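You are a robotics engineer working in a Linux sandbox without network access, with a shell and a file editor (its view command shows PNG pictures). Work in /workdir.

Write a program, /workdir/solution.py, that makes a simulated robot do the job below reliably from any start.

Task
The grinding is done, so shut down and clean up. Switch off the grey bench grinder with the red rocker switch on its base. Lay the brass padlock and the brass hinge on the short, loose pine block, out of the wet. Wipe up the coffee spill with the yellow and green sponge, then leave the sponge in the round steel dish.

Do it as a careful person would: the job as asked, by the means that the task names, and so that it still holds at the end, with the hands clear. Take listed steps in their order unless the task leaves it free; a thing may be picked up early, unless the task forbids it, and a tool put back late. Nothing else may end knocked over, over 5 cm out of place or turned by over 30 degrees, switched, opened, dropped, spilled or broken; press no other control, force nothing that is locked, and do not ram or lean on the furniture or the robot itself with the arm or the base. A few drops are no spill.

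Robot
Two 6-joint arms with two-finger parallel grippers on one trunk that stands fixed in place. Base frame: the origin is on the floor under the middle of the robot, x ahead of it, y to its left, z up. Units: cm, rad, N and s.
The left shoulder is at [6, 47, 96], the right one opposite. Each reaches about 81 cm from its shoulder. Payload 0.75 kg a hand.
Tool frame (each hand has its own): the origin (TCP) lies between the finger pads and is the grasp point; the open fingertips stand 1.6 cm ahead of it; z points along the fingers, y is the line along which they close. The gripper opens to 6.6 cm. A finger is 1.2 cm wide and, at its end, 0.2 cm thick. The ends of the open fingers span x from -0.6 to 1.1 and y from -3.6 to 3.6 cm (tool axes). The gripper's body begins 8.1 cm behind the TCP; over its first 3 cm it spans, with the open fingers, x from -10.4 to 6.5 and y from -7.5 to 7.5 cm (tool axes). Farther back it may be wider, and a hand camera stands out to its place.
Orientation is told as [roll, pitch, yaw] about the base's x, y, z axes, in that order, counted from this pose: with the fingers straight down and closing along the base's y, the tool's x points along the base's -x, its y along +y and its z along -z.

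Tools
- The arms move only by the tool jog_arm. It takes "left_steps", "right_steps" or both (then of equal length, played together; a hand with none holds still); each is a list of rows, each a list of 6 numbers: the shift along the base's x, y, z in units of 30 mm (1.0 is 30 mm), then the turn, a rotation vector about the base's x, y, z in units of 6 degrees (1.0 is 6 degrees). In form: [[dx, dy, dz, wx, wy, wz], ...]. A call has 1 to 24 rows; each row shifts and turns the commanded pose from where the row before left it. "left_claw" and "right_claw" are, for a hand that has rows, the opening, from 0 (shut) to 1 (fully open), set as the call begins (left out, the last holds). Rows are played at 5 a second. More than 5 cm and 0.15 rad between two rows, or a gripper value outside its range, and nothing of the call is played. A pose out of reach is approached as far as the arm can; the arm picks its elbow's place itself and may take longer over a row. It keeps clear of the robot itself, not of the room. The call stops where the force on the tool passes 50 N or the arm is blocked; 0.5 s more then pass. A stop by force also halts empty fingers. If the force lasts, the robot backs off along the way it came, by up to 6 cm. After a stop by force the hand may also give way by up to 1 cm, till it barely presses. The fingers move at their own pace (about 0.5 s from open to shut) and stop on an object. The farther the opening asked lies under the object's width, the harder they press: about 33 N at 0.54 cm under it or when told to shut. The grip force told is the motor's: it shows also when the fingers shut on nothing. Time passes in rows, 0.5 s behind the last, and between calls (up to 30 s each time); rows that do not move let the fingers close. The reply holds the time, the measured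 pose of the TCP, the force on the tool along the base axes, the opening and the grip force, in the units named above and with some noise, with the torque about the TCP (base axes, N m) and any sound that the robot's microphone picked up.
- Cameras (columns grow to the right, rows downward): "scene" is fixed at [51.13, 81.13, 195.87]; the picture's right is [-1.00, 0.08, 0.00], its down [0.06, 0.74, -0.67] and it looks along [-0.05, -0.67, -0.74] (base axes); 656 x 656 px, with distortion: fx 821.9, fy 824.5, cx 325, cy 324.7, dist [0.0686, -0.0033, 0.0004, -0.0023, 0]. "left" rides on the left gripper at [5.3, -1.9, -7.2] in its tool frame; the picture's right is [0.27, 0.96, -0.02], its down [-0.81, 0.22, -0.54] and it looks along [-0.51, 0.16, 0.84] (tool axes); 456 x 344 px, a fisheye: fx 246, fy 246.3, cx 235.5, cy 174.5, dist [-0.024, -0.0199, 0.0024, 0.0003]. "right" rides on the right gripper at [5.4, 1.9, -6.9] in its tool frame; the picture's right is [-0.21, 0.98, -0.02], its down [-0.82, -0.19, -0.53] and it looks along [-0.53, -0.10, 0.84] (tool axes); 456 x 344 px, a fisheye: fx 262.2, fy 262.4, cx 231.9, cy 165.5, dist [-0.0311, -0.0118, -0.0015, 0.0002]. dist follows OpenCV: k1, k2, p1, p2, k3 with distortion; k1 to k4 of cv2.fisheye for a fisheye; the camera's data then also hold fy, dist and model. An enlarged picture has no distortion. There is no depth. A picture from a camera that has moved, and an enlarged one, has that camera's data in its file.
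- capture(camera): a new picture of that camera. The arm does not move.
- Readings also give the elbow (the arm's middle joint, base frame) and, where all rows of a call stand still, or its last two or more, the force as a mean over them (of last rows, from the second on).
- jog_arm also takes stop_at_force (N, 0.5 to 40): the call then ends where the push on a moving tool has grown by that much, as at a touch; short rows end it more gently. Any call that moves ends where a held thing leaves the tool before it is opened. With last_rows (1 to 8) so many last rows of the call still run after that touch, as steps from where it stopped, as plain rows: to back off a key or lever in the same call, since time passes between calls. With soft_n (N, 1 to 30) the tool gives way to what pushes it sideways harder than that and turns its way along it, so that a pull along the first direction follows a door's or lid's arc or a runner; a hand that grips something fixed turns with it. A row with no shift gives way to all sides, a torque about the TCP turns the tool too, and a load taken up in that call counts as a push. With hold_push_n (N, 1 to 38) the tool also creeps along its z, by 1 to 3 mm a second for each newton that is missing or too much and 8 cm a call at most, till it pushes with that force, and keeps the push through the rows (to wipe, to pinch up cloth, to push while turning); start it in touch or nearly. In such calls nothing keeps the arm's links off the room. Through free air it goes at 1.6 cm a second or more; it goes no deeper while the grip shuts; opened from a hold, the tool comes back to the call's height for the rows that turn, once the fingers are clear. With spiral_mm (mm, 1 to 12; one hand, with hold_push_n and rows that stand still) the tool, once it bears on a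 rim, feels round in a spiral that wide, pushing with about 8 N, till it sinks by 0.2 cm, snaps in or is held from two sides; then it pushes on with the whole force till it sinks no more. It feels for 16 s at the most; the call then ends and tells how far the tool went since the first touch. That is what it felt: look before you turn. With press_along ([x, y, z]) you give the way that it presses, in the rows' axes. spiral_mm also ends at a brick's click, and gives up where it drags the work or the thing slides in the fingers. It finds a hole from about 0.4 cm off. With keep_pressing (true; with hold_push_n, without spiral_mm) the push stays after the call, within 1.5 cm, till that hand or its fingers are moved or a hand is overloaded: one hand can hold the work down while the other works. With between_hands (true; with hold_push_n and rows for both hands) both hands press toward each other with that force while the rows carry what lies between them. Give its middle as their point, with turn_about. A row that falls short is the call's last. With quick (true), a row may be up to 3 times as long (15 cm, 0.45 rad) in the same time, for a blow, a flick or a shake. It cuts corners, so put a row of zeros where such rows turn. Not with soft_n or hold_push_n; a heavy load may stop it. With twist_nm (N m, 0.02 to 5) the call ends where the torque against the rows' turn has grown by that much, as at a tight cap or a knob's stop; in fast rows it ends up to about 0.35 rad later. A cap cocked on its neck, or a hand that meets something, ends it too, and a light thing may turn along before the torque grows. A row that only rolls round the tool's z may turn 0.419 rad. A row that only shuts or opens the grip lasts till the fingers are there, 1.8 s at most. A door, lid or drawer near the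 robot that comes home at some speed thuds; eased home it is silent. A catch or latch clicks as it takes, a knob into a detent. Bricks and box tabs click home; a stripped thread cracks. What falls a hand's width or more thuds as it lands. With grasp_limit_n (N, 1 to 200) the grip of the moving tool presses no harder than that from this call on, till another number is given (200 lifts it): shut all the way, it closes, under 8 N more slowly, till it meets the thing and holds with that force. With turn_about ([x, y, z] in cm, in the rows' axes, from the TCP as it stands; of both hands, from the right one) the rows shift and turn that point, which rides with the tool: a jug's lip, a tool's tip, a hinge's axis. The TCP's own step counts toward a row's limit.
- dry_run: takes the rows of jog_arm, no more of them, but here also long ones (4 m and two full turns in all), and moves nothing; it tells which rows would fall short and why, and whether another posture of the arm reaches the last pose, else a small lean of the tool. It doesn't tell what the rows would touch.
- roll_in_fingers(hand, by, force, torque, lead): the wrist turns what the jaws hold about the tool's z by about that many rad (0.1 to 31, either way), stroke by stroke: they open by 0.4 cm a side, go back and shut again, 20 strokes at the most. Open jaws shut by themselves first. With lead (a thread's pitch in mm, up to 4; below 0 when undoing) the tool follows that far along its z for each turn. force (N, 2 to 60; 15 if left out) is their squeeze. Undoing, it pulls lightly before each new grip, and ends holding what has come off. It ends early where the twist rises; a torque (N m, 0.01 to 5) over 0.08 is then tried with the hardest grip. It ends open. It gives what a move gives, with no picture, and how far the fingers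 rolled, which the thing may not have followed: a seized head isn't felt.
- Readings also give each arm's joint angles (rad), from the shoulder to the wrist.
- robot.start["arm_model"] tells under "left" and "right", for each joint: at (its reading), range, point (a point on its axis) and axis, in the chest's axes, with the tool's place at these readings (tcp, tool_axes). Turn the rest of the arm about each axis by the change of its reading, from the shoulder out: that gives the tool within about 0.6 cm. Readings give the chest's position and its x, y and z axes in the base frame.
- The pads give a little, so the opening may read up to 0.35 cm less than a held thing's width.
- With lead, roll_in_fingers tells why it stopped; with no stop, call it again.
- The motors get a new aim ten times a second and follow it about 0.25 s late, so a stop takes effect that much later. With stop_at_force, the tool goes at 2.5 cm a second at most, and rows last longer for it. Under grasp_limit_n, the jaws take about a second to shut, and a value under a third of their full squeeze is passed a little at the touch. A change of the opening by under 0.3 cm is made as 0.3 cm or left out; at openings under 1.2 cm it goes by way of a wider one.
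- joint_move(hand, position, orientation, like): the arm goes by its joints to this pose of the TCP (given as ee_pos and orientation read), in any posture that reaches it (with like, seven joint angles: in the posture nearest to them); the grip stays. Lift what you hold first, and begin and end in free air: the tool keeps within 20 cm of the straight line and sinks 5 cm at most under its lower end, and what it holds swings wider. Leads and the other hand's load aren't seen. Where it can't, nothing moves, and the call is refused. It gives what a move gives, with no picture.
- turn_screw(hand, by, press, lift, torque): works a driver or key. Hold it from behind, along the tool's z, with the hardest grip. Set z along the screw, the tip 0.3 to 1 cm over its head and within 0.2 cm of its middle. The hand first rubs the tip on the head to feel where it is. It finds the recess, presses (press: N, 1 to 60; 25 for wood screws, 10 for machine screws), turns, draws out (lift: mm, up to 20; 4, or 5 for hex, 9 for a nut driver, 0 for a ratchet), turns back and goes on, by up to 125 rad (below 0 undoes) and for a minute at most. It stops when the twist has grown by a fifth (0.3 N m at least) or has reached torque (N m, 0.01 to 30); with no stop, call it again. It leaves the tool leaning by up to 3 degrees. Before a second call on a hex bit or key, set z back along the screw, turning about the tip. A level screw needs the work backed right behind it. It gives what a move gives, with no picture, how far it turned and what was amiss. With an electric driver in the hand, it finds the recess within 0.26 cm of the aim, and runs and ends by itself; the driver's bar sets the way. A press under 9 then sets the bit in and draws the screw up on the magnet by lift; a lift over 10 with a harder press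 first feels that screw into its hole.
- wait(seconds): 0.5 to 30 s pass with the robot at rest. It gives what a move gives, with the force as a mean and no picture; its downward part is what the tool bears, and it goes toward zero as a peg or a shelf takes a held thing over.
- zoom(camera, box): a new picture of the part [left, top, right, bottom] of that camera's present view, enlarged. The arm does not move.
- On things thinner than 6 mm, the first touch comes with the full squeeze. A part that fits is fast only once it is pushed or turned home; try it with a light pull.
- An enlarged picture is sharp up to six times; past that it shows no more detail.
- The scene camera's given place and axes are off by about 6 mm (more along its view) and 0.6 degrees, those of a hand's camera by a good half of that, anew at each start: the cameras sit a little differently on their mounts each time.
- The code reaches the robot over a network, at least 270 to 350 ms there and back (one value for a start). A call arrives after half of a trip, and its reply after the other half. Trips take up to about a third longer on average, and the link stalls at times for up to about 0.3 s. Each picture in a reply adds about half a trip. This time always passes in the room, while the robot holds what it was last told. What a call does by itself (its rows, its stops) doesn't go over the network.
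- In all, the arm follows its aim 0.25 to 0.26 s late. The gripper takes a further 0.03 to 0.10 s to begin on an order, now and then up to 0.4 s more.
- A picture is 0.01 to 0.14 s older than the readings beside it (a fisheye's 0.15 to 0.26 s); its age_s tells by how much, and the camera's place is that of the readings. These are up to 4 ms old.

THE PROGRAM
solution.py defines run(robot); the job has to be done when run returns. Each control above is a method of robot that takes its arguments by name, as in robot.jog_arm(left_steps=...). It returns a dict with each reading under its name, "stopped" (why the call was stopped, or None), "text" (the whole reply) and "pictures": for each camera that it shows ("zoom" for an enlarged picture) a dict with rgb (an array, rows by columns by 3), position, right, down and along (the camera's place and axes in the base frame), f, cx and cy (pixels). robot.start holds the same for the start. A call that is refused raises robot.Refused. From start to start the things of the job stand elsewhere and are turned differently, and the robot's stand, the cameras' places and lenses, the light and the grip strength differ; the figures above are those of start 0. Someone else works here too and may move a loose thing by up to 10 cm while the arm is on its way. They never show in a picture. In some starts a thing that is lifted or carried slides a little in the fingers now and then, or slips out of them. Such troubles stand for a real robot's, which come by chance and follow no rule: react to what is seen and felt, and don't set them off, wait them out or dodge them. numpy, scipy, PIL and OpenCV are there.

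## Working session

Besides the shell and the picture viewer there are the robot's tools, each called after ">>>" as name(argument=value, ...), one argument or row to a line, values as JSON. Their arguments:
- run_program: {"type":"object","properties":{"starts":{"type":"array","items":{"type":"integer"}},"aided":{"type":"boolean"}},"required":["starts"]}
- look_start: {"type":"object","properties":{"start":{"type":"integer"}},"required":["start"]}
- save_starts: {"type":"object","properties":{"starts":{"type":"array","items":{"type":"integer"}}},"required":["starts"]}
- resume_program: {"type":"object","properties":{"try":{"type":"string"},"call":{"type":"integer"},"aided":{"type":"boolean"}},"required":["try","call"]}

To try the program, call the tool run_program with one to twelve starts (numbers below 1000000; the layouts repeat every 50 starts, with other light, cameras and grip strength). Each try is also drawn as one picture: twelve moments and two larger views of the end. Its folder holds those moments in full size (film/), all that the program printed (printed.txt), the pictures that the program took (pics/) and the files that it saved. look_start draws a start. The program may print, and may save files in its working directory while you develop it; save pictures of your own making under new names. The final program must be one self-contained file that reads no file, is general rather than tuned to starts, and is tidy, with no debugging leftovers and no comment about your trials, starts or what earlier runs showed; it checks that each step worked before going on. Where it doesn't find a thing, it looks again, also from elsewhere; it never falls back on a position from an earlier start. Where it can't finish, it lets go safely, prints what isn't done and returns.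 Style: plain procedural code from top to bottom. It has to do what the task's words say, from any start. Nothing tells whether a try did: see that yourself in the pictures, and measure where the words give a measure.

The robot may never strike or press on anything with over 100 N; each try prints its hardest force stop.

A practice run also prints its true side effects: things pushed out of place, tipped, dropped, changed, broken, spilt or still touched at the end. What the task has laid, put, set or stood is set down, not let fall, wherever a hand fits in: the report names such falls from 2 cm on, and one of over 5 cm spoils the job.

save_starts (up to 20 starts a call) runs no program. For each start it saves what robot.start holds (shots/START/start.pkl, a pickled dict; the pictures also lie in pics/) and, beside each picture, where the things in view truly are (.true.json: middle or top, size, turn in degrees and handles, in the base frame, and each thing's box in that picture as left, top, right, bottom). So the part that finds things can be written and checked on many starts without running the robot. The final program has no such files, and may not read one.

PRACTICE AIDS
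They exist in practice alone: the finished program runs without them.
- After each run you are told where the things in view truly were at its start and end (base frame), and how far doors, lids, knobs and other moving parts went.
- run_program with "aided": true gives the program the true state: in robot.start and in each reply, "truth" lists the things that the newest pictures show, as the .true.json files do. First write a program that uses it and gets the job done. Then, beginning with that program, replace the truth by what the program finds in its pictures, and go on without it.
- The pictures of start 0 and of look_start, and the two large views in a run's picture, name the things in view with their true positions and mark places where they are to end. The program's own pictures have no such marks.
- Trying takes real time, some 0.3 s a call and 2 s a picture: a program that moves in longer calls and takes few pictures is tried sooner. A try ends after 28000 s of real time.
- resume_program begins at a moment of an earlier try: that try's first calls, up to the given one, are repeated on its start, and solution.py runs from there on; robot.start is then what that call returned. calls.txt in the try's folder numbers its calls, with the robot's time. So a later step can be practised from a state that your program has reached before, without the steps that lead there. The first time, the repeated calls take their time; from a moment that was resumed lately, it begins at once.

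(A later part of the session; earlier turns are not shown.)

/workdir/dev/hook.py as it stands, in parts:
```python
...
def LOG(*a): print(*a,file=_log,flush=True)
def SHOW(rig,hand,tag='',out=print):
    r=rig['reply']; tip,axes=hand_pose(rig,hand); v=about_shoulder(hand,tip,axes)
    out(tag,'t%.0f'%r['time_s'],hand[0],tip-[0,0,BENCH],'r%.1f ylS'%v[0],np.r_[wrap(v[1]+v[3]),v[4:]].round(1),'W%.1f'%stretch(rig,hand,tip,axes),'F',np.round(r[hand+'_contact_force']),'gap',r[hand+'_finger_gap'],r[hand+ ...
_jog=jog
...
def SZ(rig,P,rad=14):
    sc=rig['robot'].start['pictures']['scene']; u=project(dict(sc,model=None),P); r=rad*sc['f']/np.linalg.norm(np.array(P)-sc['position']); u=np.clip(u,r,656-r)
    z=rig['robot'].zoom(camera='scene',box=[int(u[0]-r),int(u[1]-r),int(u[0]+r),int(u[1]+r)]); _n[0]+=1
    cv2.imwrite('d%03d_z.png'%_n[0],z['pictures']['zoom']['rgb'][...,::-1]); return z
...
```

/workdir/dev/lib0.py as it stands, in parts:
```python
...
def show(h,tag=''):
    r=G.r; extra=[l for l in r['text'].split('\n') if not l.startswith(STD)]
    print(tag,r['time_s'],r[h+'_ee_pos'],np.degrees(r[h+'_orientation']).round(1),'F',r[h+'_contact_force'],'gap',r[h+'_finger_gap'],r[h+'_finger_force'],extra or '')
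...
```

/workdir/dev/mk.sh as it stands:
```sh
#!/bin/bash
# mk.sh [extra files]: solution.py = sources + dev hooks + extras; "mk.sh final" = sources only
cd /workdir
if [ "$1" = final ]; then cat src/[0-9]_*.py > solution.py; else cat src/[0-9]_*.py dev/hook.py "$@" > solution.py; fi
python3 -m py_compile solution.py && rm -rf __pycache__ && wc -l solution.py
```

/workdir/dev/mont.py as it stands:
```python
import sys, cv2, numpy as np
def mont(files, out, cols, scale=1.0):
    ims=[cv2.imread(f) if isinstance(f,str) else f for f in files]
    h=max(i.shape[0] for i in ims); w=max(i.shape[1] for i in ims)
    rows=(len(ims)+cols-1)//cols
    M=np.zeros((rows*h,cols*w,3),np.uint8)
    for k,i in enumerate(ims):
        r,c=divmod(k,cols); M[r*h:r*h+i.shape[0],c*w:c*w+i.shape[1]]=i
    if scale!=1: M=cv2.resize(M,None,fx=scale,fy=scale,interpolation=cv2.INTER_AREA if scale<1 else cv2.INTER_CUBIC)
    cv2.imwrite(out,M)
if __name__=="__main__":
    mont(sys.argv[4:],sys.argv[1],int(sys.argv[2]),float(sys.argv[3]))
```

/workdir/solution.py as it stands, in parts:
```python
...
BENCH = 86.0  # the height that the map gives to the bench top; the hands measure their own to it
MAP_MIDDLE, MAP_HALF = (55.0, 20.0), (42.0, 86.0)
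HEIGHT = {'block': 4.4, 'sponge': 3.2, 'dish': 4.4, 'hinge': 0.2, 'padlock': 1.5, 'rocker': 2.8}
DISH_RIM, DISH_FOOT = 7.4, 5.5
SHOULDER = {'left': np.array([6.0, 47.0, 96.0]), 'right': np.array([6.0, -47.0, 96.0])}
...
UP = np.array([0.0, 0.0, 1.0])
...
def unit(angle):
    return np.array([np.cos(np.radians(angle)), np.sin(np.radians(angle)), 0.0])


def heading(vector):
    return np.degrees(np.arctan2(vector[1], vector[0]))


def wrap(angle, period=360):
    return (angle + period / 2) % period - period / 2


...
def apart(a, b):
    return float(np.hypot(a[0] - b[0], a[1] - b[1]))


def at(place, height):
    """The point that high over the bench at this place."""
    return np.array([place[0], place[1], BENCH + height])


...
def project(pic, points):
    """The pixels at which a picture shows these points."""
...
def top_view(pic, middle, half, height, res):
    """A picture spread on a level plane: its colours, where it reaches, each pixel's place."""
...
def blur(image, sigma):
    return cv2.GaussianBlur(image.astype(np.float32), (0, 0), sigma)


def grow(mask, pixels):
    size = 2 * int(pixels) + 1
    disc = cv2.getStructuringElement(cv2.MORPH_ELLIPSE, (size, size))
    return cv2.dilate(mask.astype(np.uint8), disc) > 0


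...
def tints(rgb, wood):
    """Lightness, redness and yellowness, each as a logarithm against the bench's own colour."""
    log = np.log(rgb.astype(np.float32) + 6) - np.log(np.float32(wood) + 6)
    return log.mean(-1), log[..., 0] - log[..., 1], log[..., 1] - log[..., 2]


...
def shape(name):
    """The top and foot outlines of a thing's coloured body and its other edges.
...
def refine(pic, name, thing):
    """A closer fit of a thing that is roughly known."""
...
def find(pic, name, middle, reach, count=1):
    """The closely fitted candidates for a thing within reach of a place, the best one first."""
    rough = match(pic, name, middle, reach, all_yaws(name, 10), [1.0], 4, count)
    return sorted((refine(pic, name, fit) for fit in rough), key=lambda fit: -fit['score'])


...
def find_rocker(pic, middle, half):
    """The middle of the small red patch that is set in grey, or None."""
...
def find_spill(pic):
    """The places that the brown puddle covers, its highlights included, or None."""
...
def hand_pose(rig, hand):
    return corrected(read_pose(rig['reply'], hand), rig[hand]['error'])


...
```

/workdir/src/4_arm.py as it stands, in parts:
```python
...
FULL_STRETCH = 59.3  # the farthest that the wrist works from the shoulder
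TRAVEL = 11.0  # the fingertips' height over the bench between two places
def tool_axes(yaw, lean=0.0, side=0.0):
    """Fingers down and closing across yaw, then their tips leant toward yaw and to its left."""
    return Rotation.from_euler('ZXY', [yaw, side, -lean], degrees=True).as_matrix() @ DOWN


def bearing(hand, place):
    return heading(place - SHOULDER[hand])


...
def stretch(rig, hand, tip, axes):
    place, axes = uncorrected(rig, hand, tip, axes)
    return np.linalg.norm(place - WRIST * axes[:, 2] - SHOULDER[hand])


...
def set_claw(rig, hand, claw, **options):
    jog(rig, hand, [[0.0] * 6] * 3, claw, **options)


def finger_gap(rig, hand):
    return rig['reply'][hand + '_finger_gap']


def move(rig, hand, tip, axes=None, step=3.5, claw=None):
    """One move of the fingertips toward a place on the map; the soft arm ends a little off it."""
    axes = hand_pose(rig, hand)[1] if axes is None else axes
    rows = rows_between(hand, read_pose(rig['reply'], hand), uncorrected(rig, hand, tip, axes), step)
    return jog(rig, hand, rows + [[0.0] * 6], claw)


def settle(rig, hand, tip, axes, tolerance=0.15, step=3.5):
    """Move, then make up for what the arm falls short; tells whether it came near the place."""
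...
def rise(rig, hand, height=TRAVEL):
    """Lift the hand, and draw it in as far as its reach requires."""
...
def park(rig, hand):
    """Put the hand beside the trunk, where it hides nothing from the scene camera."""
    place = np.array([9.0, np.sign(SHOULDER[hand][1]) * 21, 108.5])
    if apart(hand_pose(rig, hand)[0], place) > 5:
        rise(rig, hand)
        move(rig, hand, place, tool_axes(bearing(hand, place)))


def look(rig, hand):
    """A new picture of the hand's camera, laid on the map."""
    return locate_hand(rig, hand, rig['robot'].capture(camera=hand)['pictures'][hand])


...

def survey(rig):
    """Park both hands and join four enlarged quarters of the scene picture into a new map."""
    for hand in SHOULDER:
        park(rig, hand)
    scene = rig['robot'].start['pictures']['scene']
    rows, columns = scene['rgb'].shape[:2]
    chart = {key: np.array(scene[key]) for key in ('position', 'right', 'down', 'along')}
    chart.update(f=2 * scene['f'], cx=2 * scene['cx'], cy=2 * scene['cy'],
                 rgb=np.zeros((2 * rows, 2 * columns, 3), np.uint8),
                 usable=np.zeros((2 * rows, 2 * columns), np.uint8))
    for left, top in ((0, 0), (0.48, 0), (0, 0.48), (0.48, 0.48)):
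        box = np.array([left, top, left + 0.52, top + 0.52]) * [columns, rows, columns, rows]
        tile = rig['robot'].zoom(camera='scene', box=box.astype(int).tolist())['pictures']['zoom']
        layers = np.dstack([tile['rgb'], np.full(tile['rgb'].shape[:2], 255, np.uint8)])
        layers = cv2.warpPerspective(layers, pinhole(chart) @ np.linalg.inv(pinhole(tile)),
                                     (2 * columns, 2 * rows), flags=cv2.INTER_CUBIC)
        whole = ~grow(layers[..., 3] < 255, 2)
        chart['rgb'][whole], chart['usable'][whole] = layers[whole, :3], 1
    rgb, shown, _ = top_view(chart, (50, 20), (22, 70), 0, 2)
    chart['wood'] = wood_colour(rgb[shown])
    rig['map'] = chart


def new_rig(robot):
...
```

View /workdir/dev/m1.png

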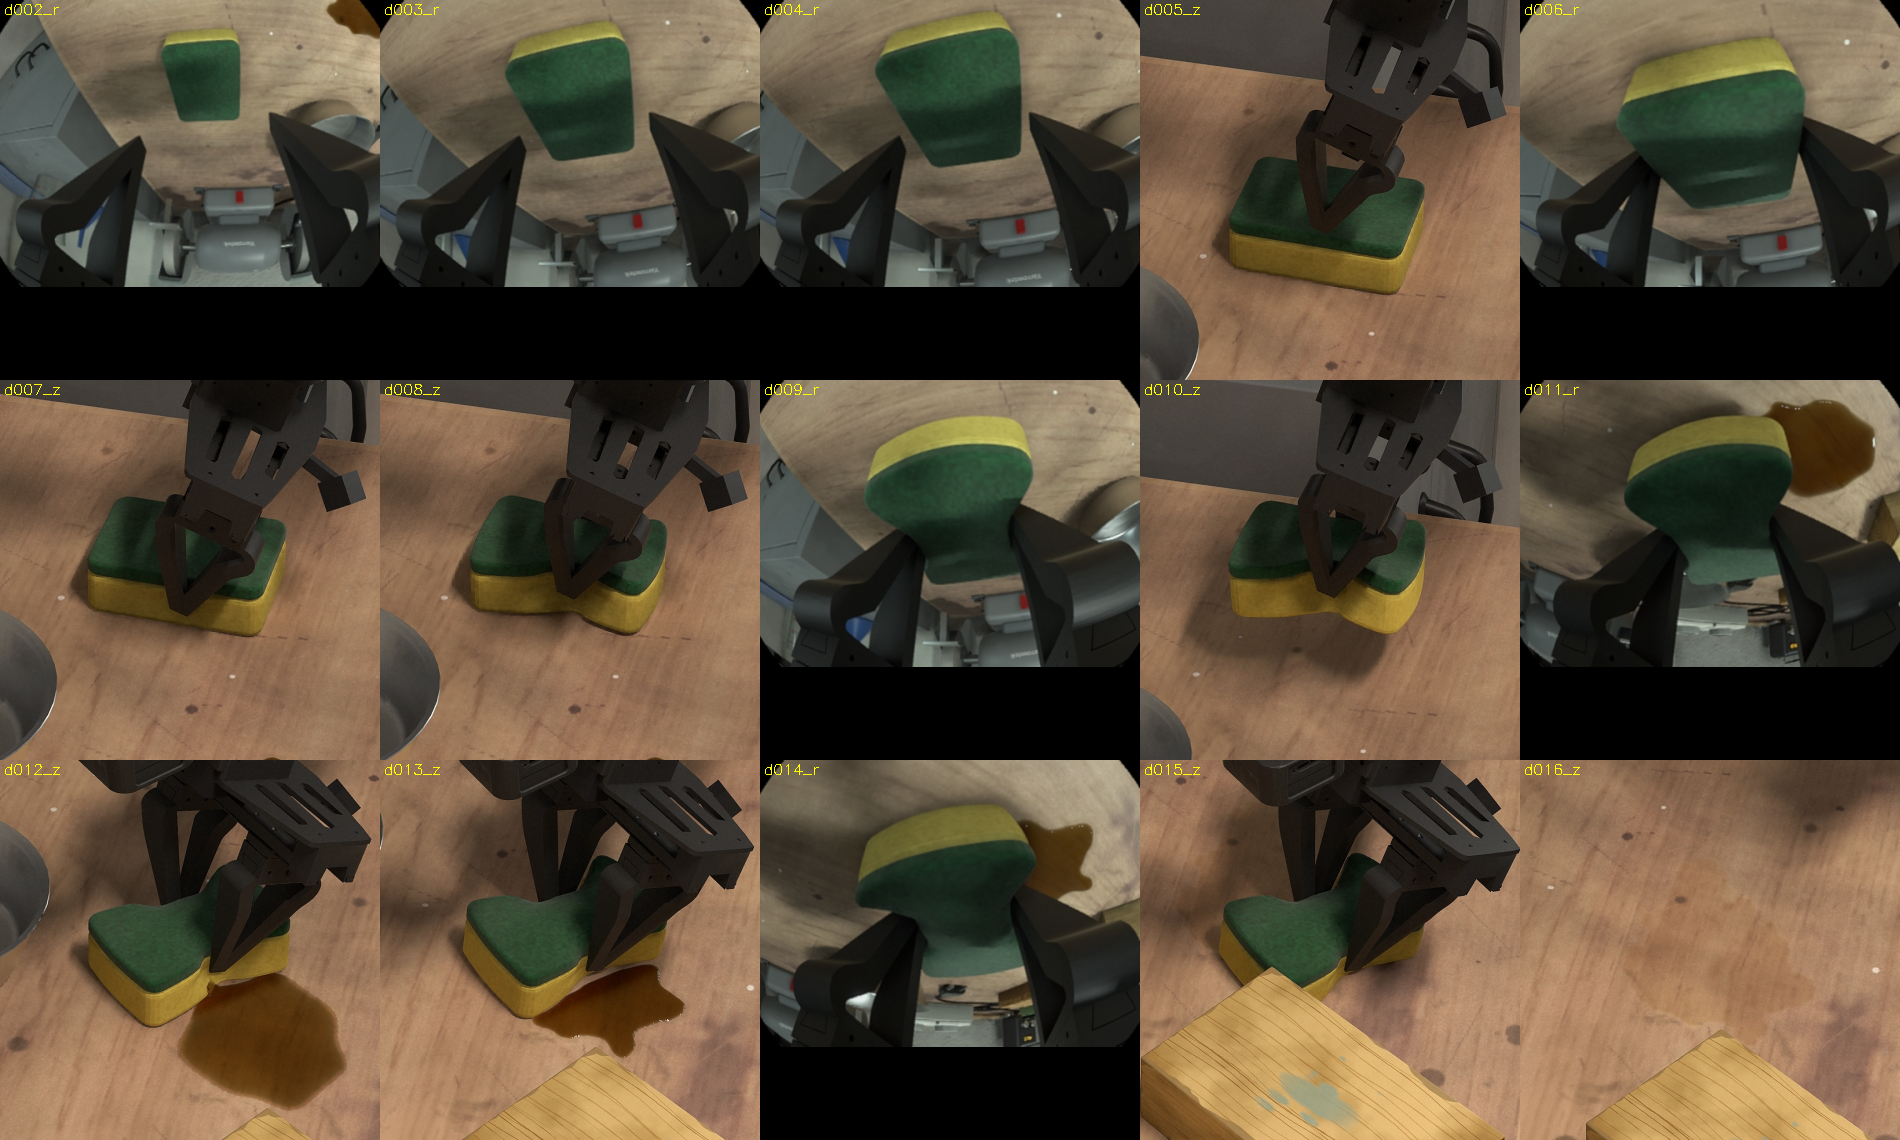

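```bash
cd /workdir
cat > src/5_job.py <<'E'
# ---------------------------------------------------------------- picking and placing

SURE = {'block': 0.8, 'sponge': 0.95, 'dish': 0.88, 'hinge': 0.8, 'padlock': 0.72}  # least scores
OPENING = {'padlock': 0.9, 'hinge': 0.42, 'sponge': 1.0, 'dish': 0.5}
HELD_GAP = {'padlock': (3.0, 4.8), 'hinge': (0.25, 1.0), 'sponge': (3.0, 5.0), 'dish': (0.15, 1.2)}
SPONGE_GRIP = 1.1  # the fingertips' height over the sponge's underside


def nearer_hand(place):
    return min(SHOULDER, key=lambda hand: apart(place, SHOULDER[hand]))


def within(thing, place):
    """A place along and across a thing, from its middle."""
    offset = (np.asarray(place) - thing['place'])[..., :2]
    return offset @ np.array([unit(thing['yaw'])[:2], unit(thing['yaw'] + 90)[:2]]).T


def raised(pic, height):
    """A picture in which things that lie this high are found as if they lay on the bench."""
    return dict(pic, position=pic['position'] - height * UP)


def without(pic, name, thing):
    """A picture with a known thing blanked out."""
    turn = Rotation.from_euler('z', thing['yaw'], degrees=True).as_matrix()
    top = shape(name)[0]
    outline = np.r_[top, top * [1, 1, 0]] * [1.06, 1.06, 1] @ turn.T + thing['place']
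    usable = pic['usable'].copy()
    cv2.fillConvexPoly(usable, cv2.convexHull(np.rint(project(pic, outline)).astype(np.int32)), 0)
    return dict(pic, usable=usable)


def take_stock(rig):
    """Make a new map and find the things on it, each one where the larger ones leave room."""
    survey(rig)
    chart, rig['things'] = rig['map'], {}
    for name in ('sponge', 'dish', 'block', 'hinge', 'padlock'):
        fits = [fit for fit in find(chart, name, MAP_MIDDLE, MAP_HALF, 4) if fit['score'] > SURE[name]]
        if fits:
            rig['things'][name] = fits[0]
            chart = without(chart, name, fits[0])


def search_bench(rig, name):
    """Look over the bench with the hands' cameras for a thing that the map does not show."""
    best = {'score': SURE[name]}
    for hand, ways in (('left', (-60, -40, -20, 10, 40)), ('right', (45, 25, 5))):
        for way in ways:
            tip = at(SHOULDER[hand] + 28 * unit(way), 22)
            move(rig, hand, tip, tool_axes(way, 0), claw=1)
            fit = find(look(rig, hand), name, tip + 12 * unit(way), 20, 3)[0]
            best = max(best, fit, key=lambda thing: thing['score'])
        park(rig, hand)
    if 'place' in best:
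        rig['things'][name] = best


def locate(rig, name):
    if name not in rig['things']:
        search_bench(rig, name)
    return rig['things'].get(name)


def spot(pic, name, thing):
    """The best fit of a thing in a picture, where it was last seen or up to a hand's width off."""
    fits = [refine(pic, name, thing)] + find(pic, name, thing['place'], 11, 2)
    best = max(fits, key=lambda fit: fit['score'] - 0.008 * apart(fit['place'], thing['place']))
    best['yaw'] = thing['yaw'] + wrap(best['yaw'] - thing['yaw'], 360 if name == 'padlock' else 180)
    return best


def strain(rig, hand, tip, yaw, lean):
    """How near a pose takes the arm to the ends of its reach and of its wrist's roll."""
    return (3 * max(0, stretch(rig, hand, tip, tool_axes(yaw, lean)) - FULL_STRETCH + 1)
            + 0.2 * max(0, abs(wrap(yaw - bearing(hand, tip))) - 135))


def choose_grip(rig, hand, thing):
    """The yaw and lean to grip with; they keep the hand's bulk off the tall tools at the back."""
    def cost(grip):
        yaw, lean = grip
        return (strain(rig, hand, at(thing['place'], 4), yaw, lean) + 0.15 * abs(lean - 20)
                - np.cos(np.radians(yaw - 15)))

    return min(((thing['yaw'] + turn, lean) for turn in (0, 180) for lean in range(-20, 41, 5)),
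               key=cost)


def creep(rig, hand, contact, way, axes, early=1.0, late=0.6, give=0.4):
    """Step along a line till the hand is held up near where contact is due, or something clicks."""
    lag, clicks = 0.0, rig['clicks']
    for _ in range(40):
        before = (hand_pose(rig, hand)[0] - contact) @ way
        if before > late or lag > (give if before > -early else 2.2) or rig['clicks'] != clicks:
            break
        if not move(rig, hand, contact + (before + 0.3) * way, axes):
            break
        gain = (hand_pose(rig, hand)[0] - contact) @ way - before
        lag = 0.0 if gain > 0.18 else lag + 0.3 - gain


def holds(rig, hand, name):
    least, most = HELD_GAP[name]
    return least < finger_gap(rig, hand) < most and rig['reply'][hand + '_finger_force'] > 2.5


def hover_over(rig, hand, name):
    """Bring the open hand over a thing, following it if it is moved; gives the grip, or None."""
    thing = rig['things'][name]
    near = False
    for _ in range(5):
        if not near:
            yaw, lean = choose_grip(rig, hand, thing)
            inward = -unit(bearing(hand, thing['place']))
            move(rig, hand, at(thing['place'] - 3 * unit(yaw) + 3 * inward, 9), tool_axes(yaw, lean),
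                 claw=1)
        else:
            settle(rig, hand, at(thing['place'] - 1.5 * unit(yaw), 5.5), tool_axes(yaw, lean), 0.4)
        seen = spot(look(rig, hand), name, thing)
        if seen['score'] < SURE[name] - 0.1:
            return None
        stayed = apart(seen['place'], thing['place']) < 1.5 and abs(seen['yaw'] - thing['yaw']) < 12
        yaw += seen['yaw'] - thing['yaw']
        thing = rig['things'][name] = seen
        if near and stayed:
            return yaw, lean
        near = stayed and strain(rig, hand, at(thing['place'], 4), yaw, lean) < 2 + strain(
            rig, hand, at(thing['place'], 4), *choose_grip(rig, hand, thing))
    return None


def pick(rig, hand, name):
    """Take a thing off the bench; gives how it lies in the hand, or None."""
    grip = hover_over(rig, hand, name)
    if grip is None:
        return None
    yaw, lean = grip
    thing, axes = rig['things'][name], tool_axes(yaw, lean)
    set_claw(rig, hand, OPENING[name])
    settle(rig, hand, at(thing['place'], max(HEIGHT[name] + 1, 2)), axes, 0.2, step=1.5)
    seen = refine(look(rig, hand), name, thing)
    if seen['score'] < 0.7 * thing['score']:
        return None
    if name == 'sponge':
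        settle(rig, hand, at(seen['place'], HEIGHT[name] + 0.6), axes, 0.1)
        for height in (3.0, 2.2, 1.5, SPONGE_GRIP, SPONGE_GRIP):
            move(rig, hand, at(seen['place'], height), axes)
        set_claw(rig, hand, 0.55)
    else:
        floor = 0.55 * abs(np.sin(np.radians(lean))) + (HEIGHT[name] if name == 'hinge' else 0)
        creep(rig, hand, at(seen['place'], floor), -UP, axes, late=0.6 if name == 'hinge' else -0.3)
        set_claw(rig, hand, 0)
    if not holds(rig, hand, name):
        set_claw(rig, hand, OPENING[name])
        return None
    return {'lean': lean, 'turn': seen['yaw'] - yaw, 'size': seen['size'],
            'height': hand_pose(rig, hand)[0][2] - BENCH}


def look_past(rig, hand, name, held):
    """A picture of the hand's camera without the thing that the hand holds."""
    pic = look(rig, hand)
    tip, axes = hand_pose(rig, hand)
    return without(pic, name, {'place': tip - held['height'] * UP, 'yaw': heading(-axes[:, 0])})


def pose_on_block(rig, hand, name, held):
    """The place, yaw and lean that lay a brass part on its own half of the block."""
    block = rig['things']['block']
    end = unit(rig['far end'] + wrap(block['yaw'] - rig['far end'], 180))
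    length, width, ahead, half = (6.25, 4, 1.3, 1) if name == 'padlock' else (7.6, 6.3, 0, -1)
    options = []
    for turn in range(0, 360, 15):
        yaw = block['yaw'] + turn
        along, across = abs(unit(turn)[:2]) * held['size'] / 2
        extent, breadth = length * along + width * across, length * across + width * along
        place = (block['place'] + half * end * max(6.4 - extent, extent + 0.4 + 0.6 * half - 0.25)
                 - ahead * held['size'] * unit(yaw + held['turn']))
        for more in (-10, -5, 0, 5, 10, 15, 20):
            lean = held['lean'] + more
            cost = (strain(rig, hand, at(place, HEIGHT['block'] + 2), yaw, lean) + 0.15 * abs(more)
                    + 2 * extent + max(0, breadth - 3.8) - np.cos(np.radians(yaw - bearing(hand, place))))
            options.append((cost, place, yaw, lean))
    return min(options, key=lambda option: option[0])[1:]


def pose_in_dish(rig, hand, name, held):
    """The place, yaw and lean that lay the sponge in the dish."""
    middle = rig['things']['dish']['place']
    yaw = bearing(hand, middle)
    short, lean = min(((short, held['lean'] + more) for short in (0, 0.5, 1) for more in range(0, 25, 3)),
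                      key=lambda o: strain(rig, hand, at(middle - o[0] * unit(yaw), 5), yaw, o[1])
                      + o[0] + 0.15 * o[1])
    return middle - short * unit(yaw), yaw, lean


def put(rig, hand, name, held, target):
    """Carry a held thing to the block or the dish and set it down; tells whether it got there."""
    plan, floor = (pose_on_block, HEIGHT['block']) if target == 'block' else (pose_in_dish, 0.3)
    height = held['height'] + HEIGHT[target] + 2.6
    start = hand_pose(rig, hand)[0]
    rise(rig, hand, height + 1.5)
    for attempt in range(5):
        place, yaw, lean = plan(rig, hand, name, held)
        settle(rig, hand, at(place, height), tool_axes(yaw, lean), 0.5, step=2.5)
        if not holds(rig, hand, name):
            return False
        known = rig['things'][target]
        seen = spot(look_past(rig, hand, name, held), target, known)
        if seen['score'] < 0.3 or attempt == 2:
            move(rig, hand, at(start, height), step=2.5)
            rig['things'][target] = spot(scene_picture(rig), target, known)
        elif apart(seen['place'], known['place']) > 0.7:
            rig['things'][target] = seen
        else:
            break
    place, yaw, lean = plan(rig, hand, name, held)
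    axes = tool_axes(yaw, lean)
    settle(rig, hand, at(place, height), axes, 0.3)
    move(rig, hand, at(place, held['height'] + floor + 2), axes, step=1.2)
    creep(rig, hand, at(place, held['height'] + floor), -UP, axes, early=1.6,
          late=0.8 if target == 'block' else 0)
    arrived = holds(rig, hand, name)
    let_go(rig, hand, name)
    return arrived


def let_go(rig, hand, name):
    """Open the fingers just clear of a thing that rests, and lift them off it."""
    set_claw(rig, hand, 1 if name == 'sponge' else min(1, (finger_gap(rig, hand) + 1.8) / 6.6))
    tip, axes = hand_pose(rig, hand)
    for lift in (1, 2, 3.5):
        move(rig, hand, tip + lift * UP, axes, step=1)
    rise(rig, hand)


# ---------------------------------------------------------------- the grinder

def switched_off(rig):
    return rig['clicks'] % 2 == 1


def sight_rocker(rig, hand, hint):
    """The rocker's middle as a hand's camera sees it, looking along the back of the bench."""
    for aside in (0, -12, 12, -24, 24):
        way = bearing(hand, hint + [0, aside, 0])
        distance = min(apart(hint, SHOULDER[hand]) - 17, 60)
        move(rig, hand, at(SHOULDER[hand] + distance * unit(way), TRAVEL), tool_axes(way, 25), claw=1)
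        rocker = find_rocker(look(rig, hand), hint + [0, aside, 0], 16)
        if rocker is not None:
            way = bearing(hand, rocker)
            settle(rig, hand, at(rocker - 12 * unit(way), 7.5), tool_axes(way, 40), 0.6)
            closer = find_rocker(look(rig, hand), rocker, 6)
            return rocker if closer is None else closer
    return None


def finger_lean(rig, hand, rocker):
    """The lean at which the fingers reach the rocker with the hand clear of things, or None."""
    way = bearing(hand, rocker)
    for lean in range(44, 65, 2):
        axes = tool_axes(way, lean)
        if stretch(rig, hand, at(rocker + 0.2 * unit(way), 3.4), axes) > FULL_STRETCH:
            continue
        tips = [at(rocker - back * unit(way), 3.4) for back in (0, 1.5, 3)]
        parts = [(tip + axes @ part, size) for tip in tips
                 for part, size in ((np.zeros(3), 2.5), (rig[hand]['seat'], 1.8))]
        if not any(apart(part, rig['things'][name]['place']) < radius + size + 0.7
                   and part[2] - size < BENCH + HEIGHT[name]
                   for name, radius in (('dish', DISH_RIM), ('sponge', 5.5)) if name in rig['things']
                   for part, size in parts):
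            return lean
    return None


def press_with_fingers(rig, hand, rocker, lean):
    """Push the rocker's raised upper half with the shut fingers."""
    way = bearing(hand, rocker)
    axes, forward = tool_axes(way, lean), unit(way)
    move(rig, hand, at(rocker - 3 * forward, 7), axes, step=2, claw=0.55)
    settle(rig, hand, at(rocker - 2.5 * forward, 3.6), axes, 0.3, step=1.5)
    closer = find_rocker(look(rig, hand), rocker, 5)
    if closer is not None:
        rocker = rocker + (closer - rocker) @ axes[:, 1] * axes[:, 1]
    set_claw(rig, hand, 0)
    for height in (3.35, 3.0, 3.7):
        settle(rig, hand, at(rocker - 2 * forward, height), axes, 0.2)
        creep(rig, hand, at(rocker - 0.5 * forward, height), forward, axes, 0.6, 1.0, 0.9)
        move(rig, hand, at(rocker - 3 * forward, height + 0.5), axes, step=1.5)
        if switched_off(rig):
            break
    move(rig, hand, at(rocker - 4 * forward, 9), axes, step=2)
    move(rig, hand, at(rocker - 16 * forward, TRAVEL), tool_axes(way, 30))


def grip_dish(rig, hand, way):
    """Take the dish by its near wall, the hand leant so that it reaches far along this bearing."""
    side = np.sign(rig[hand]['seat'][1])
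    axes, inward = tool_axes(way - 45 * side, 35, 21 * side), unit(way + 45 * side)
    for attempt in range(4):
        dish = rig['things']['dish']
        move(rig, hand, at(dish['place'] - 8 * inward, 7 if attempt else 9), axes, claw=OPENING['dish'])
        seen = rig['things']['dish'] = spot(look(rig, hand), 'dish', dish)
        if seen['score'] < 0.55:
            return False
        if attempt and apart(seen['place'], dish['place']) < 1:
            break
    settle(rig, hand, at(seen['place'] - 7.8 * inward, 5.8), axes, 0.3)
    settle(rig, hand, at(seen['place'] - 6.4 * inward, 2.2), axes, 0.2, step=1)
    set_claw(rig, hand, 0)
    return holds(rig, hand, 'dish')


def slide_dish(rig, hand, tip, axes):
    """Slide the held dish over the bench in a straight line; tells whether it is still held."""
    start = at(hand_pose(rig, hand)[0], tip[2] - BENCH)
    for place in np.linspace(start, tip, 2 + int(apart(start, tip) / 3))[1:]:
        if holds(rig, hand, 'dish'):
            move(rig, hand, place, axes, step=1.2)
    return holds(rig, hand, 'dish')


def press_with_dish(rig, hand, rocker):
    """Push a rocker that the fingers cannot reach with the dish's rim, and put the dish back."""
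    home = None
    for _ in range(4):
        if locate(rig, 'dish') is None:
            return
        if home is not None and switched_off(rig) and apart(rig['things']['dish']['place'], home) < 3:
            return
        if grip_dish(rig, hand, bearing(hand, rocker)):
            tip, axes = hand_pose(rig, hand)
            offset = tip - rig['things']['dish']['place']
            home = rig['things']['dish']['place'] if home is None else home
            contact = at(rocker - DISH_RIM * unit(0), 0) + offset
            if not switched_off(rig) and slide_dish(rig, hand, contact - 2.5 * unit(0), axes):
                look(rig, hand)
                creep(rig, hand, contact, unit(0), axes, 0.6, 1.5, 0.9)
                slide_dish(rig, hand, contact - 3 * unit(0), axes)
            if slide_dish(rig, hand, home + offset, axes):
                settle(rig, hand, home + offset, axes, 0.3)
        let_go(rig, hand, 'dish')
        take_stock(rig)


def switch_off_grinder(rig):
    hint = find_rocker(rig['map'], MAP_MIDDLE, MAP_HALF)
    hints = [] if hint is None else [hint]
    hints += [at(SHOULDER[hand] + 78 * unit(way), 0) for hand, way in (('right', 15), ('left', -15))]
    for hint in hints:
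        hand = nearer_hand(hint)
        rocker = sight_rocker(rig, hand, hint)
        if rocker is not None:
            lean = finger_lean(rig, hand, rocker)
            if lean is not None:
                press_with_fingers(rig, hand, rocker, lean)
            if not switched_off(rig):
                press_with_dish(rig, hand, rocker)
        park(rig, hand)
        if rocker is not None:
            break
    return switched_off(rig)


# ---------------------------------------------------------------- the brass parts

def lies_on_block(rig, name):
    block = rig['things'].get('block')
    if block is None:
        return False
    rgb, shown, _ = top_view(rig['map'], block['place'], 4, HEIGHT['block'], 4)
    fit = find(raised(rig['map'], HEIGHT['block']), name, block['place'], 7, 3)[0]
    return fit['score'] > 0.6 and all(abs(within(block, fit['place'])) < (6.5, 3.5))


def lay_on_block(rig, name):
    for _ in range(4):
        block, thing = locate(rig, 'block'), locate(rig, name)
        if block is not None and thing is not None:
            hand = nearer_hand((block['place'] + thing['place']) / 2)
            way = bearing(hand, block['place'])
            rig.setdefault('far end', way + wrap(block['yaw'] - way, 180))
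            held = pick(rig, hand, name)
            if held is not None:
                put(rig, hand, name, held, 'block')
        take_stock(rig)
        if lies_on_block(rig, name):
            return True
    return False


# ---------------------------------------------------------------- the spill and the sponge

def room_for_sponge(rig, place, yaw):
    """Whether the sponge can lie at a place without touching the block or the dish."""
    turn = Rotation.from_euler('z', yaw, degrees=True).as_matrix()
    area = np.mgrid[-5:5:11j, -3.5:3.5:8j, 0:1].reshape(3, -1).T @ turn.T + place
    block, dish = rig['things'].get('block'), rig['things'].get('dish')
    return not (block is not None and (abs(within(block, area)) < (8.2, 5.2)).all(1).any()
                or dish is not None and np.linalg.norm(within(dish, area), axis=1).min() < DISH_RIM + 0.3)


def strokes(rig, wet, yaw):
    """The ends of sideways strokes over the wet places, and the share that they cover well."""
    frame = {'place': wet.mean(0), 'yaw': yaw}
    cells = within(frame, wet)
    low, high = cells.min(0), cells.max(0)
    spread = max(0.5, (high[0] - low[0]) / 2 - 2.5)
    ends, covered = [], np.zeros(len(wet), bool)
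    for lane in (low[0] + high[0]) / 2 + spread * np.array([0, -1, 1]):
        middle = frame['place'] + lane * unit(yaw)
        free = [s for s in np.arange(low[1] - 1, high[1] + 1, 0.25)
                if room_for_sponge(rig, middle + s * unit(yaw + 90), yaw)]
        if free:
            ends += [middle + s * unit(yaw + 90) for s in (np.median(free), free[0], free[-1], np.median(free))]
            covered |= ((abs(cells[:, 0] - lane) < 3.8) & (cells[:, 1] > free[0] - 1.5)
                        & (cells[:, 1] < free[-1] + 1.5))
    return ends, covered.mean()


def wipe(rig, hand, held, wet):
    """Press the held sponge on the bench and rub it over the wet places."""
    way = bearing(hand, wet.mean(0))
    yaw = max(way + np.arange(-60, 61, 20), key=lambda y: strokes(rig, wet, y)[1] - abs(y - way) / 5000)
    ends, axes = strokes(rig, wet, yaw)[0], tool_axes(yaw, held['lean'])
    if not ends:
        return
    rise(rig, hand, held['height'] + 7)
    settle(rig, hand, at(ends[1], held['height'] + 5.5), axes, 0.5, step=2.5)
    look(rig, hand)
    for lift in (2.5, 1, 0.3, -0.3):
        move(rig, hand, at(ends[1], held['height'] + lift), axes, step=1.5)
    for first, last in zip(ends[1:] + ends, ends[2:] + ends):
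        for place in np.linspace(first, last, 2 + int(apart(first, last) / 6))[1:]:
            if holds(rig, hand, 'sponge'):
                move(rig, hand, at(place, held['height'] - 0.45), axes, step=1.2)
    rise(rig, hand, held['height'] + 7)


def still_wet(pic, wet):
    """The places of the spill and round it that a picture shows brown, and the share it shows."""
    res = 4
    rgb, shown, places = top_view(pic, wet.mean(0), 12, 0, res)
    spill = np.zeros(shown.shape, bool)
    columns, rows = np.clip(np.rint((wet - places[0, 0])[:, :2] * res).astype(int), 0, 24 * res).T
    spill[rows, columns] = True
    light, red, _ = (blur(t, 1) for t in tints(rgb, pic['wood']))
    return places[grow(spill, res) & shown & (red > 0.18) & (light < -0.2)], shown[spill].mean()


def wipe_spill(rig):
    """Wipe till the bench is seen to be dry, then set the sponge in the dish."""
    spill = wet = find_spill(rig['map'])
    for _ in range(4):
        sponge = locate(rig, 'sponge')
        if sponge is not None and locate(rig, 'dish') is not None:
            hand = nearer_hand(rig['things']['dish']['place'])
            held = pick(rig, hand, 'sponge')
            for _ in range(3):
                if held is None or not len(wet) or not holds(rig, hand, 'sponge'):
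                    break
                wipe(rig, hand, held, wet)
                way = bearing(hand, spill.mean(0))
                aside = spill.mean(0) - 7 * unit(way) - 10 * np.sign(rig[hand]['seat'][1]) * unit(way + 90)
                move(rig, hand, at(aside, held['height'] + 7), tool_axes(way, held['lean']), step=2.5)
                wet, share = still_wet(look_past(rig, hand, 'sponge', held), spill)
                print('wet', len(wet), share)
            if held is not None and holds(rig, hand, 'sponge'):
                put(rig, hand, 'sponge', held, 'dish')
                take_stock(rig)
                return True
        take_stock(rig)
    return False


def run(robot):
    rig = new_rig(robot)
    take_stock(rig)
    print('switch', switch_off_grinder(rig))
    for name in ('padlock', 'hinge'):
        print(name, lay_on_block(rig, name))
    print('wipe', wipe_spill(rig))
E
python3 - <<'E'
p='/workdir/src/4_arm.py'; s=open(p).read()
s=s.replace('''def survey(rig):
    """Park both hands and join four enlarged quarters of the scene picture into a new map."""
    for hand in SHOULDER:
        park(rig, hand)
''','''def scene_picture(rig):
    """A sharp picture of the whole scene, joined from four enlarged quarters."""
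''').replace('''    rig['map'] = chart
''','''    return chart


def survey(rig):
    for hand in SHOULDER:
        park(rig, hand)
    rig['map'] = scene_picture(rig)
''')
open(p,'w').write(s)
E
cat >> dev/hook.py <<'E'
def _fmt(o):
    if isinstance(o,dict): return '{'+' '.join('%s=%s'%(k[:3],_fmt(v)) for k,v in o.items())+'}' if len(o)<7 else '{..}'
    if isinstance(o,(tuple,list)): return '('+','.join(map(_fmt,o))+')' if len(o)<5 else '[%d]'%len(o)
    if isinstance(o,(float,np.floating)): return '%.2f'%o
    if isinstance(o,np.ndarray): return str(o.round(1)) if o.size<7 else 'arr%d'%len(o)
    return str(o)
def _trace(name):
    f=globals()[name]
    def g(*a,**k):
        r=f(*a,**k); LOG('>',name,*[x for x in a if isinstance(x,str)],'->',_fmt(a[0]['things'] if name=='take_stock' else r)); return r
    globals()[name]=g
for _f in 'take_stock spot find_rocker finger_lean pick put hover_over grip_dish pose_in_dish pose_on_block lies_on_block lies_in_dish search_bench still_wet seen_on_block'.split():
    if _f in globals(): _trace(_f)
_creep=creep
def creep(rig,hand,contact,way,*a,**k):
    r=_creep(rig,hand,contact,way,*a,**k); LOG('> creep ended',hand_pose(rig,hand)[0]-contact,'clicks',rig['clicks']); SZ(rig,hand_pose(rig,hand)[0]+4*way*[1,1,0],11); return r
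E
dev/mk.sh
```

```text
1098 solution.py
```

>>> run_program(
  starts=[3,29],
)

```text
start 3: the program ran to its end; ended at 319 s after 198 calls; force stops 0; side effects: sponge tipped; picture: runs/013_start3/film.png
truly, at the start (base frame, cm): bench grinder switch middle [76.7, -33.1, 88.5], turned to 7.0 degrees (shut -7.0, open 7.0); padlock middle [49.2, 13.5, 86.5], turned -155.0 degrees; pine block middle [33.9, 1.0, 87.9], turned 144.0 degrees; hinge middle [36.1, 19.1, 86.1], turned -37.0 degrees; sponge middle [47.4, -35.2, 87.3]; steel parts dish middle [58.5, -19.5, 87.9], turned -44.0 degrees; sanding block middle [56.0, 5.0, 87.2], turned 4.0 degrees; bench battery charger middle [60.9, 15.8, 88.2], turned -85.0 degrees; thick screw middle [47.3, 31.6, 86.0], turned -104.0 degrees; bench charger plug middle [60.6, -7.7, 86.4], turned -84.0 degrees; thick screw middle [54.1, 26.6, 86.0], turned -58.0 degrees
truly, at the end (base frame, cm): bench grinder switch middle [76.7, -33.1, 88.5], turned to -7.0 degrees (shut -7.0, open 7.0); padlock middle [37.4, -1.8, 90.9], turned 145.0 degrees; pine block middle [33.9, 1.0, 87.9], turned 144.0 degrees; hinge middle [30.2, 3.5, 90.5], turned 146.0 degrees; sponge middle [57.6, -18.5, 88.8]; steel parts dish middle [58.5, -19.6, 87.9], turned -44.0 degrees
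truly, parts that move: bench grinder switch turns from -7 (shut) to 7 (open) degrees: 7 at the start, -7 to 7 on the way, -7 at the end; bench grinder wheels turns from 0 (shut) to 180 (open) degrees: 478706 at the start, 478706 to 963458 on the way, 963458 at the end; driver pack gauge button slides from 0 (shut) to 2 (open) mm: -0 at the start, -0 to -0 on the way, -0 at the end; driver chuck turns from 0 (shut) to 360 (open) degrees: 0 at the start, 0 to 0 on the way, 0 at the end; driver trigger slides from 0 (shut) to 7 (open) mm: -0 at the start, -0 to -0 on the way, -0 at the end
switch True
padlock True
hinge True
STOP in wipe t226 r [ 40.6  -17.8    0.11] r45.3 ylS [43.4 19.6 -1.2] W38.7 F [-2. -4.  1.] gap 3.7 3.5 ['stopped in row 6 (right hand): the held thing left the tool; the commanded pose is now the measured one']
wet 0 0.769656699889258
wipe True

start 29: the program ran to its end; ended at 471 s after 264 calls; force stops 0; side effects: sponge on the floor; sponge was dropped, not set down; sponge was laid on the spill, not wiped over it; picture: runs/013_start29/film.png
truly, at the start (base frame, cm): bench grinder switch middle [84.5, -24.6, 88.6], turned to 7.0 degrees (shut -7.0, open 7.0); padlock middle [46.8, 19.7, 86.6], turned 172.0 degrees; pine block middle [39.0, 7.1, 88.0], turned 5.0 degrees; hinge middle [34.3, 30.3, 86.2], turned -148.0 degrees; sponge middle [44.3, -32.6, 87.5]; steel parts dish middle [66.2, -24.0, 88.1], turned -109.0 degrees; sanding block middle [59.8, 10.6, 87.3], turned 14.0 degrees; thick screw middle [50.4, 32.6, 86.2], turned 1.0 degrees; steel plate middle [39.0, 42.8, 86.2], turned -121.0 degrees; bench charger plug middle [64.4, 0.4, 86.5], turned -85.0 degrees; thick screw middle [52.2, 37.9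, 86.2], turned -4.0 degrees; bench battery charger middle [64.5, 22.7, 88.3], turned -80.0 degrees; measuring jug middle [72.5, -66.6, 97.1], turned -75.0 degrees
truly, at the end (base frame, cm): bench grinder switch middle [84.5, -24.6, 88.7], turned to -7.0 degrees (shut -7.0, open 7.0); padlock middle [43.3, 7.1, 91.0], turned 4.0 degrees; pine block middle [39.0, 7.1, 88.0], turned 5.0 degrees; hinge middle [32.9, 6.1, 90.6], turned -172.0 degrees; steel parts dish middle [65.8, -23.4, 88.1], turned -104.0 degrees; steel plate middle [39.0, 42.8, 86.2], turned -121.0 degrees
truly, parts that move: bench grinder switch turns from -7 (shut) to 7 (open) degrees: 7 at the start, -7 to 7 on the way, -7 at the end; bench grinder wheels turns from 0 (shut) to 180 (open) degrees: 586608 at the start, 586608 to 1.4491e+06 on the way, 1.4491e+06 at the end; driver chuck turns from 0 (shut) to 360 (open) degrees: 0 at the start, 0 to 0 on the way, 0 at the end; driver pack gauge button slides from 0 (shut) to 2 (open) mm: -0 at the start, -0 to -0 on the way, -0 at the end; driver trigger slides from 0 (shut) to 7 (open) mm: -0 at the start, -0 to -0 on the way, -0 at the end; right started screw slides from 0 (shut) to 22 (open) mm: 0 at the start, 0 to 0 on the way, 0 at the end; middle started screw slides from 0 (shut) to 22 (open) mm: 0 at the start, 0 to 0 on the way, 0 at the end; left started screw slides from 0 (shut) to 22 (open) mm: 0 at the start, 0 to 0 on the way, 0 at the end
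switch True
padlock True
hinge True
wet 679 0.6264073694984647
wipe False
```

```bash
cd /workdir && for s in 3 29; do echo == $s; awk '/hover_over sponge/{f=1} f' runs/013_start$s/log.txt | cut -c1-150 | awk '!/wipe\[/ || (++n%3==1)' | head -48; done; cat > dev/zm.py <<'E'
import sys,glob,cv2,numpy as np; sys.path.insert(0,'/workdir/dev')
from mont import mont
# zm.py size cols RUNGLOB:slice ...
size,cols=int(sys.argv[1]),int(sys.argv[2]); F=[]
for a in sys.argv[3:]:
    r,sl=a.split('@'); f=sorted(glob.glob(sorted(glob.glob('/workdir/runs/%s'%r))[-1]+'/d[0-9]*.png'))
    if ':' in sl: F+=eval('f['+sl+']')
    else: F+=[x for n in sl.split(',') for x in f if '/d%03d'%int(n) in x]
def one(i):
    m=cv2.imread(i)
    if m.shape[0]==m.shape[1]: c=m.shape[0]//8; m=m[c:-c]
    k=size/m.shape[1]; m=cv2.resize(m,None,fx=k,fy=k,interpolation=cv2.INTER_AREA); cv2.putText(m,i.split('start')[-1][:-4],(3,14),0,0.5,(0,255,255),1); return m
mont([one(i) for i in F],'/workdir/dev/m1.png',cols)
E
python3 dev/zm.py 380 5 '013_start3@-5:' '013_start29@-16:-6'
```

```text
== 3
== 29
```

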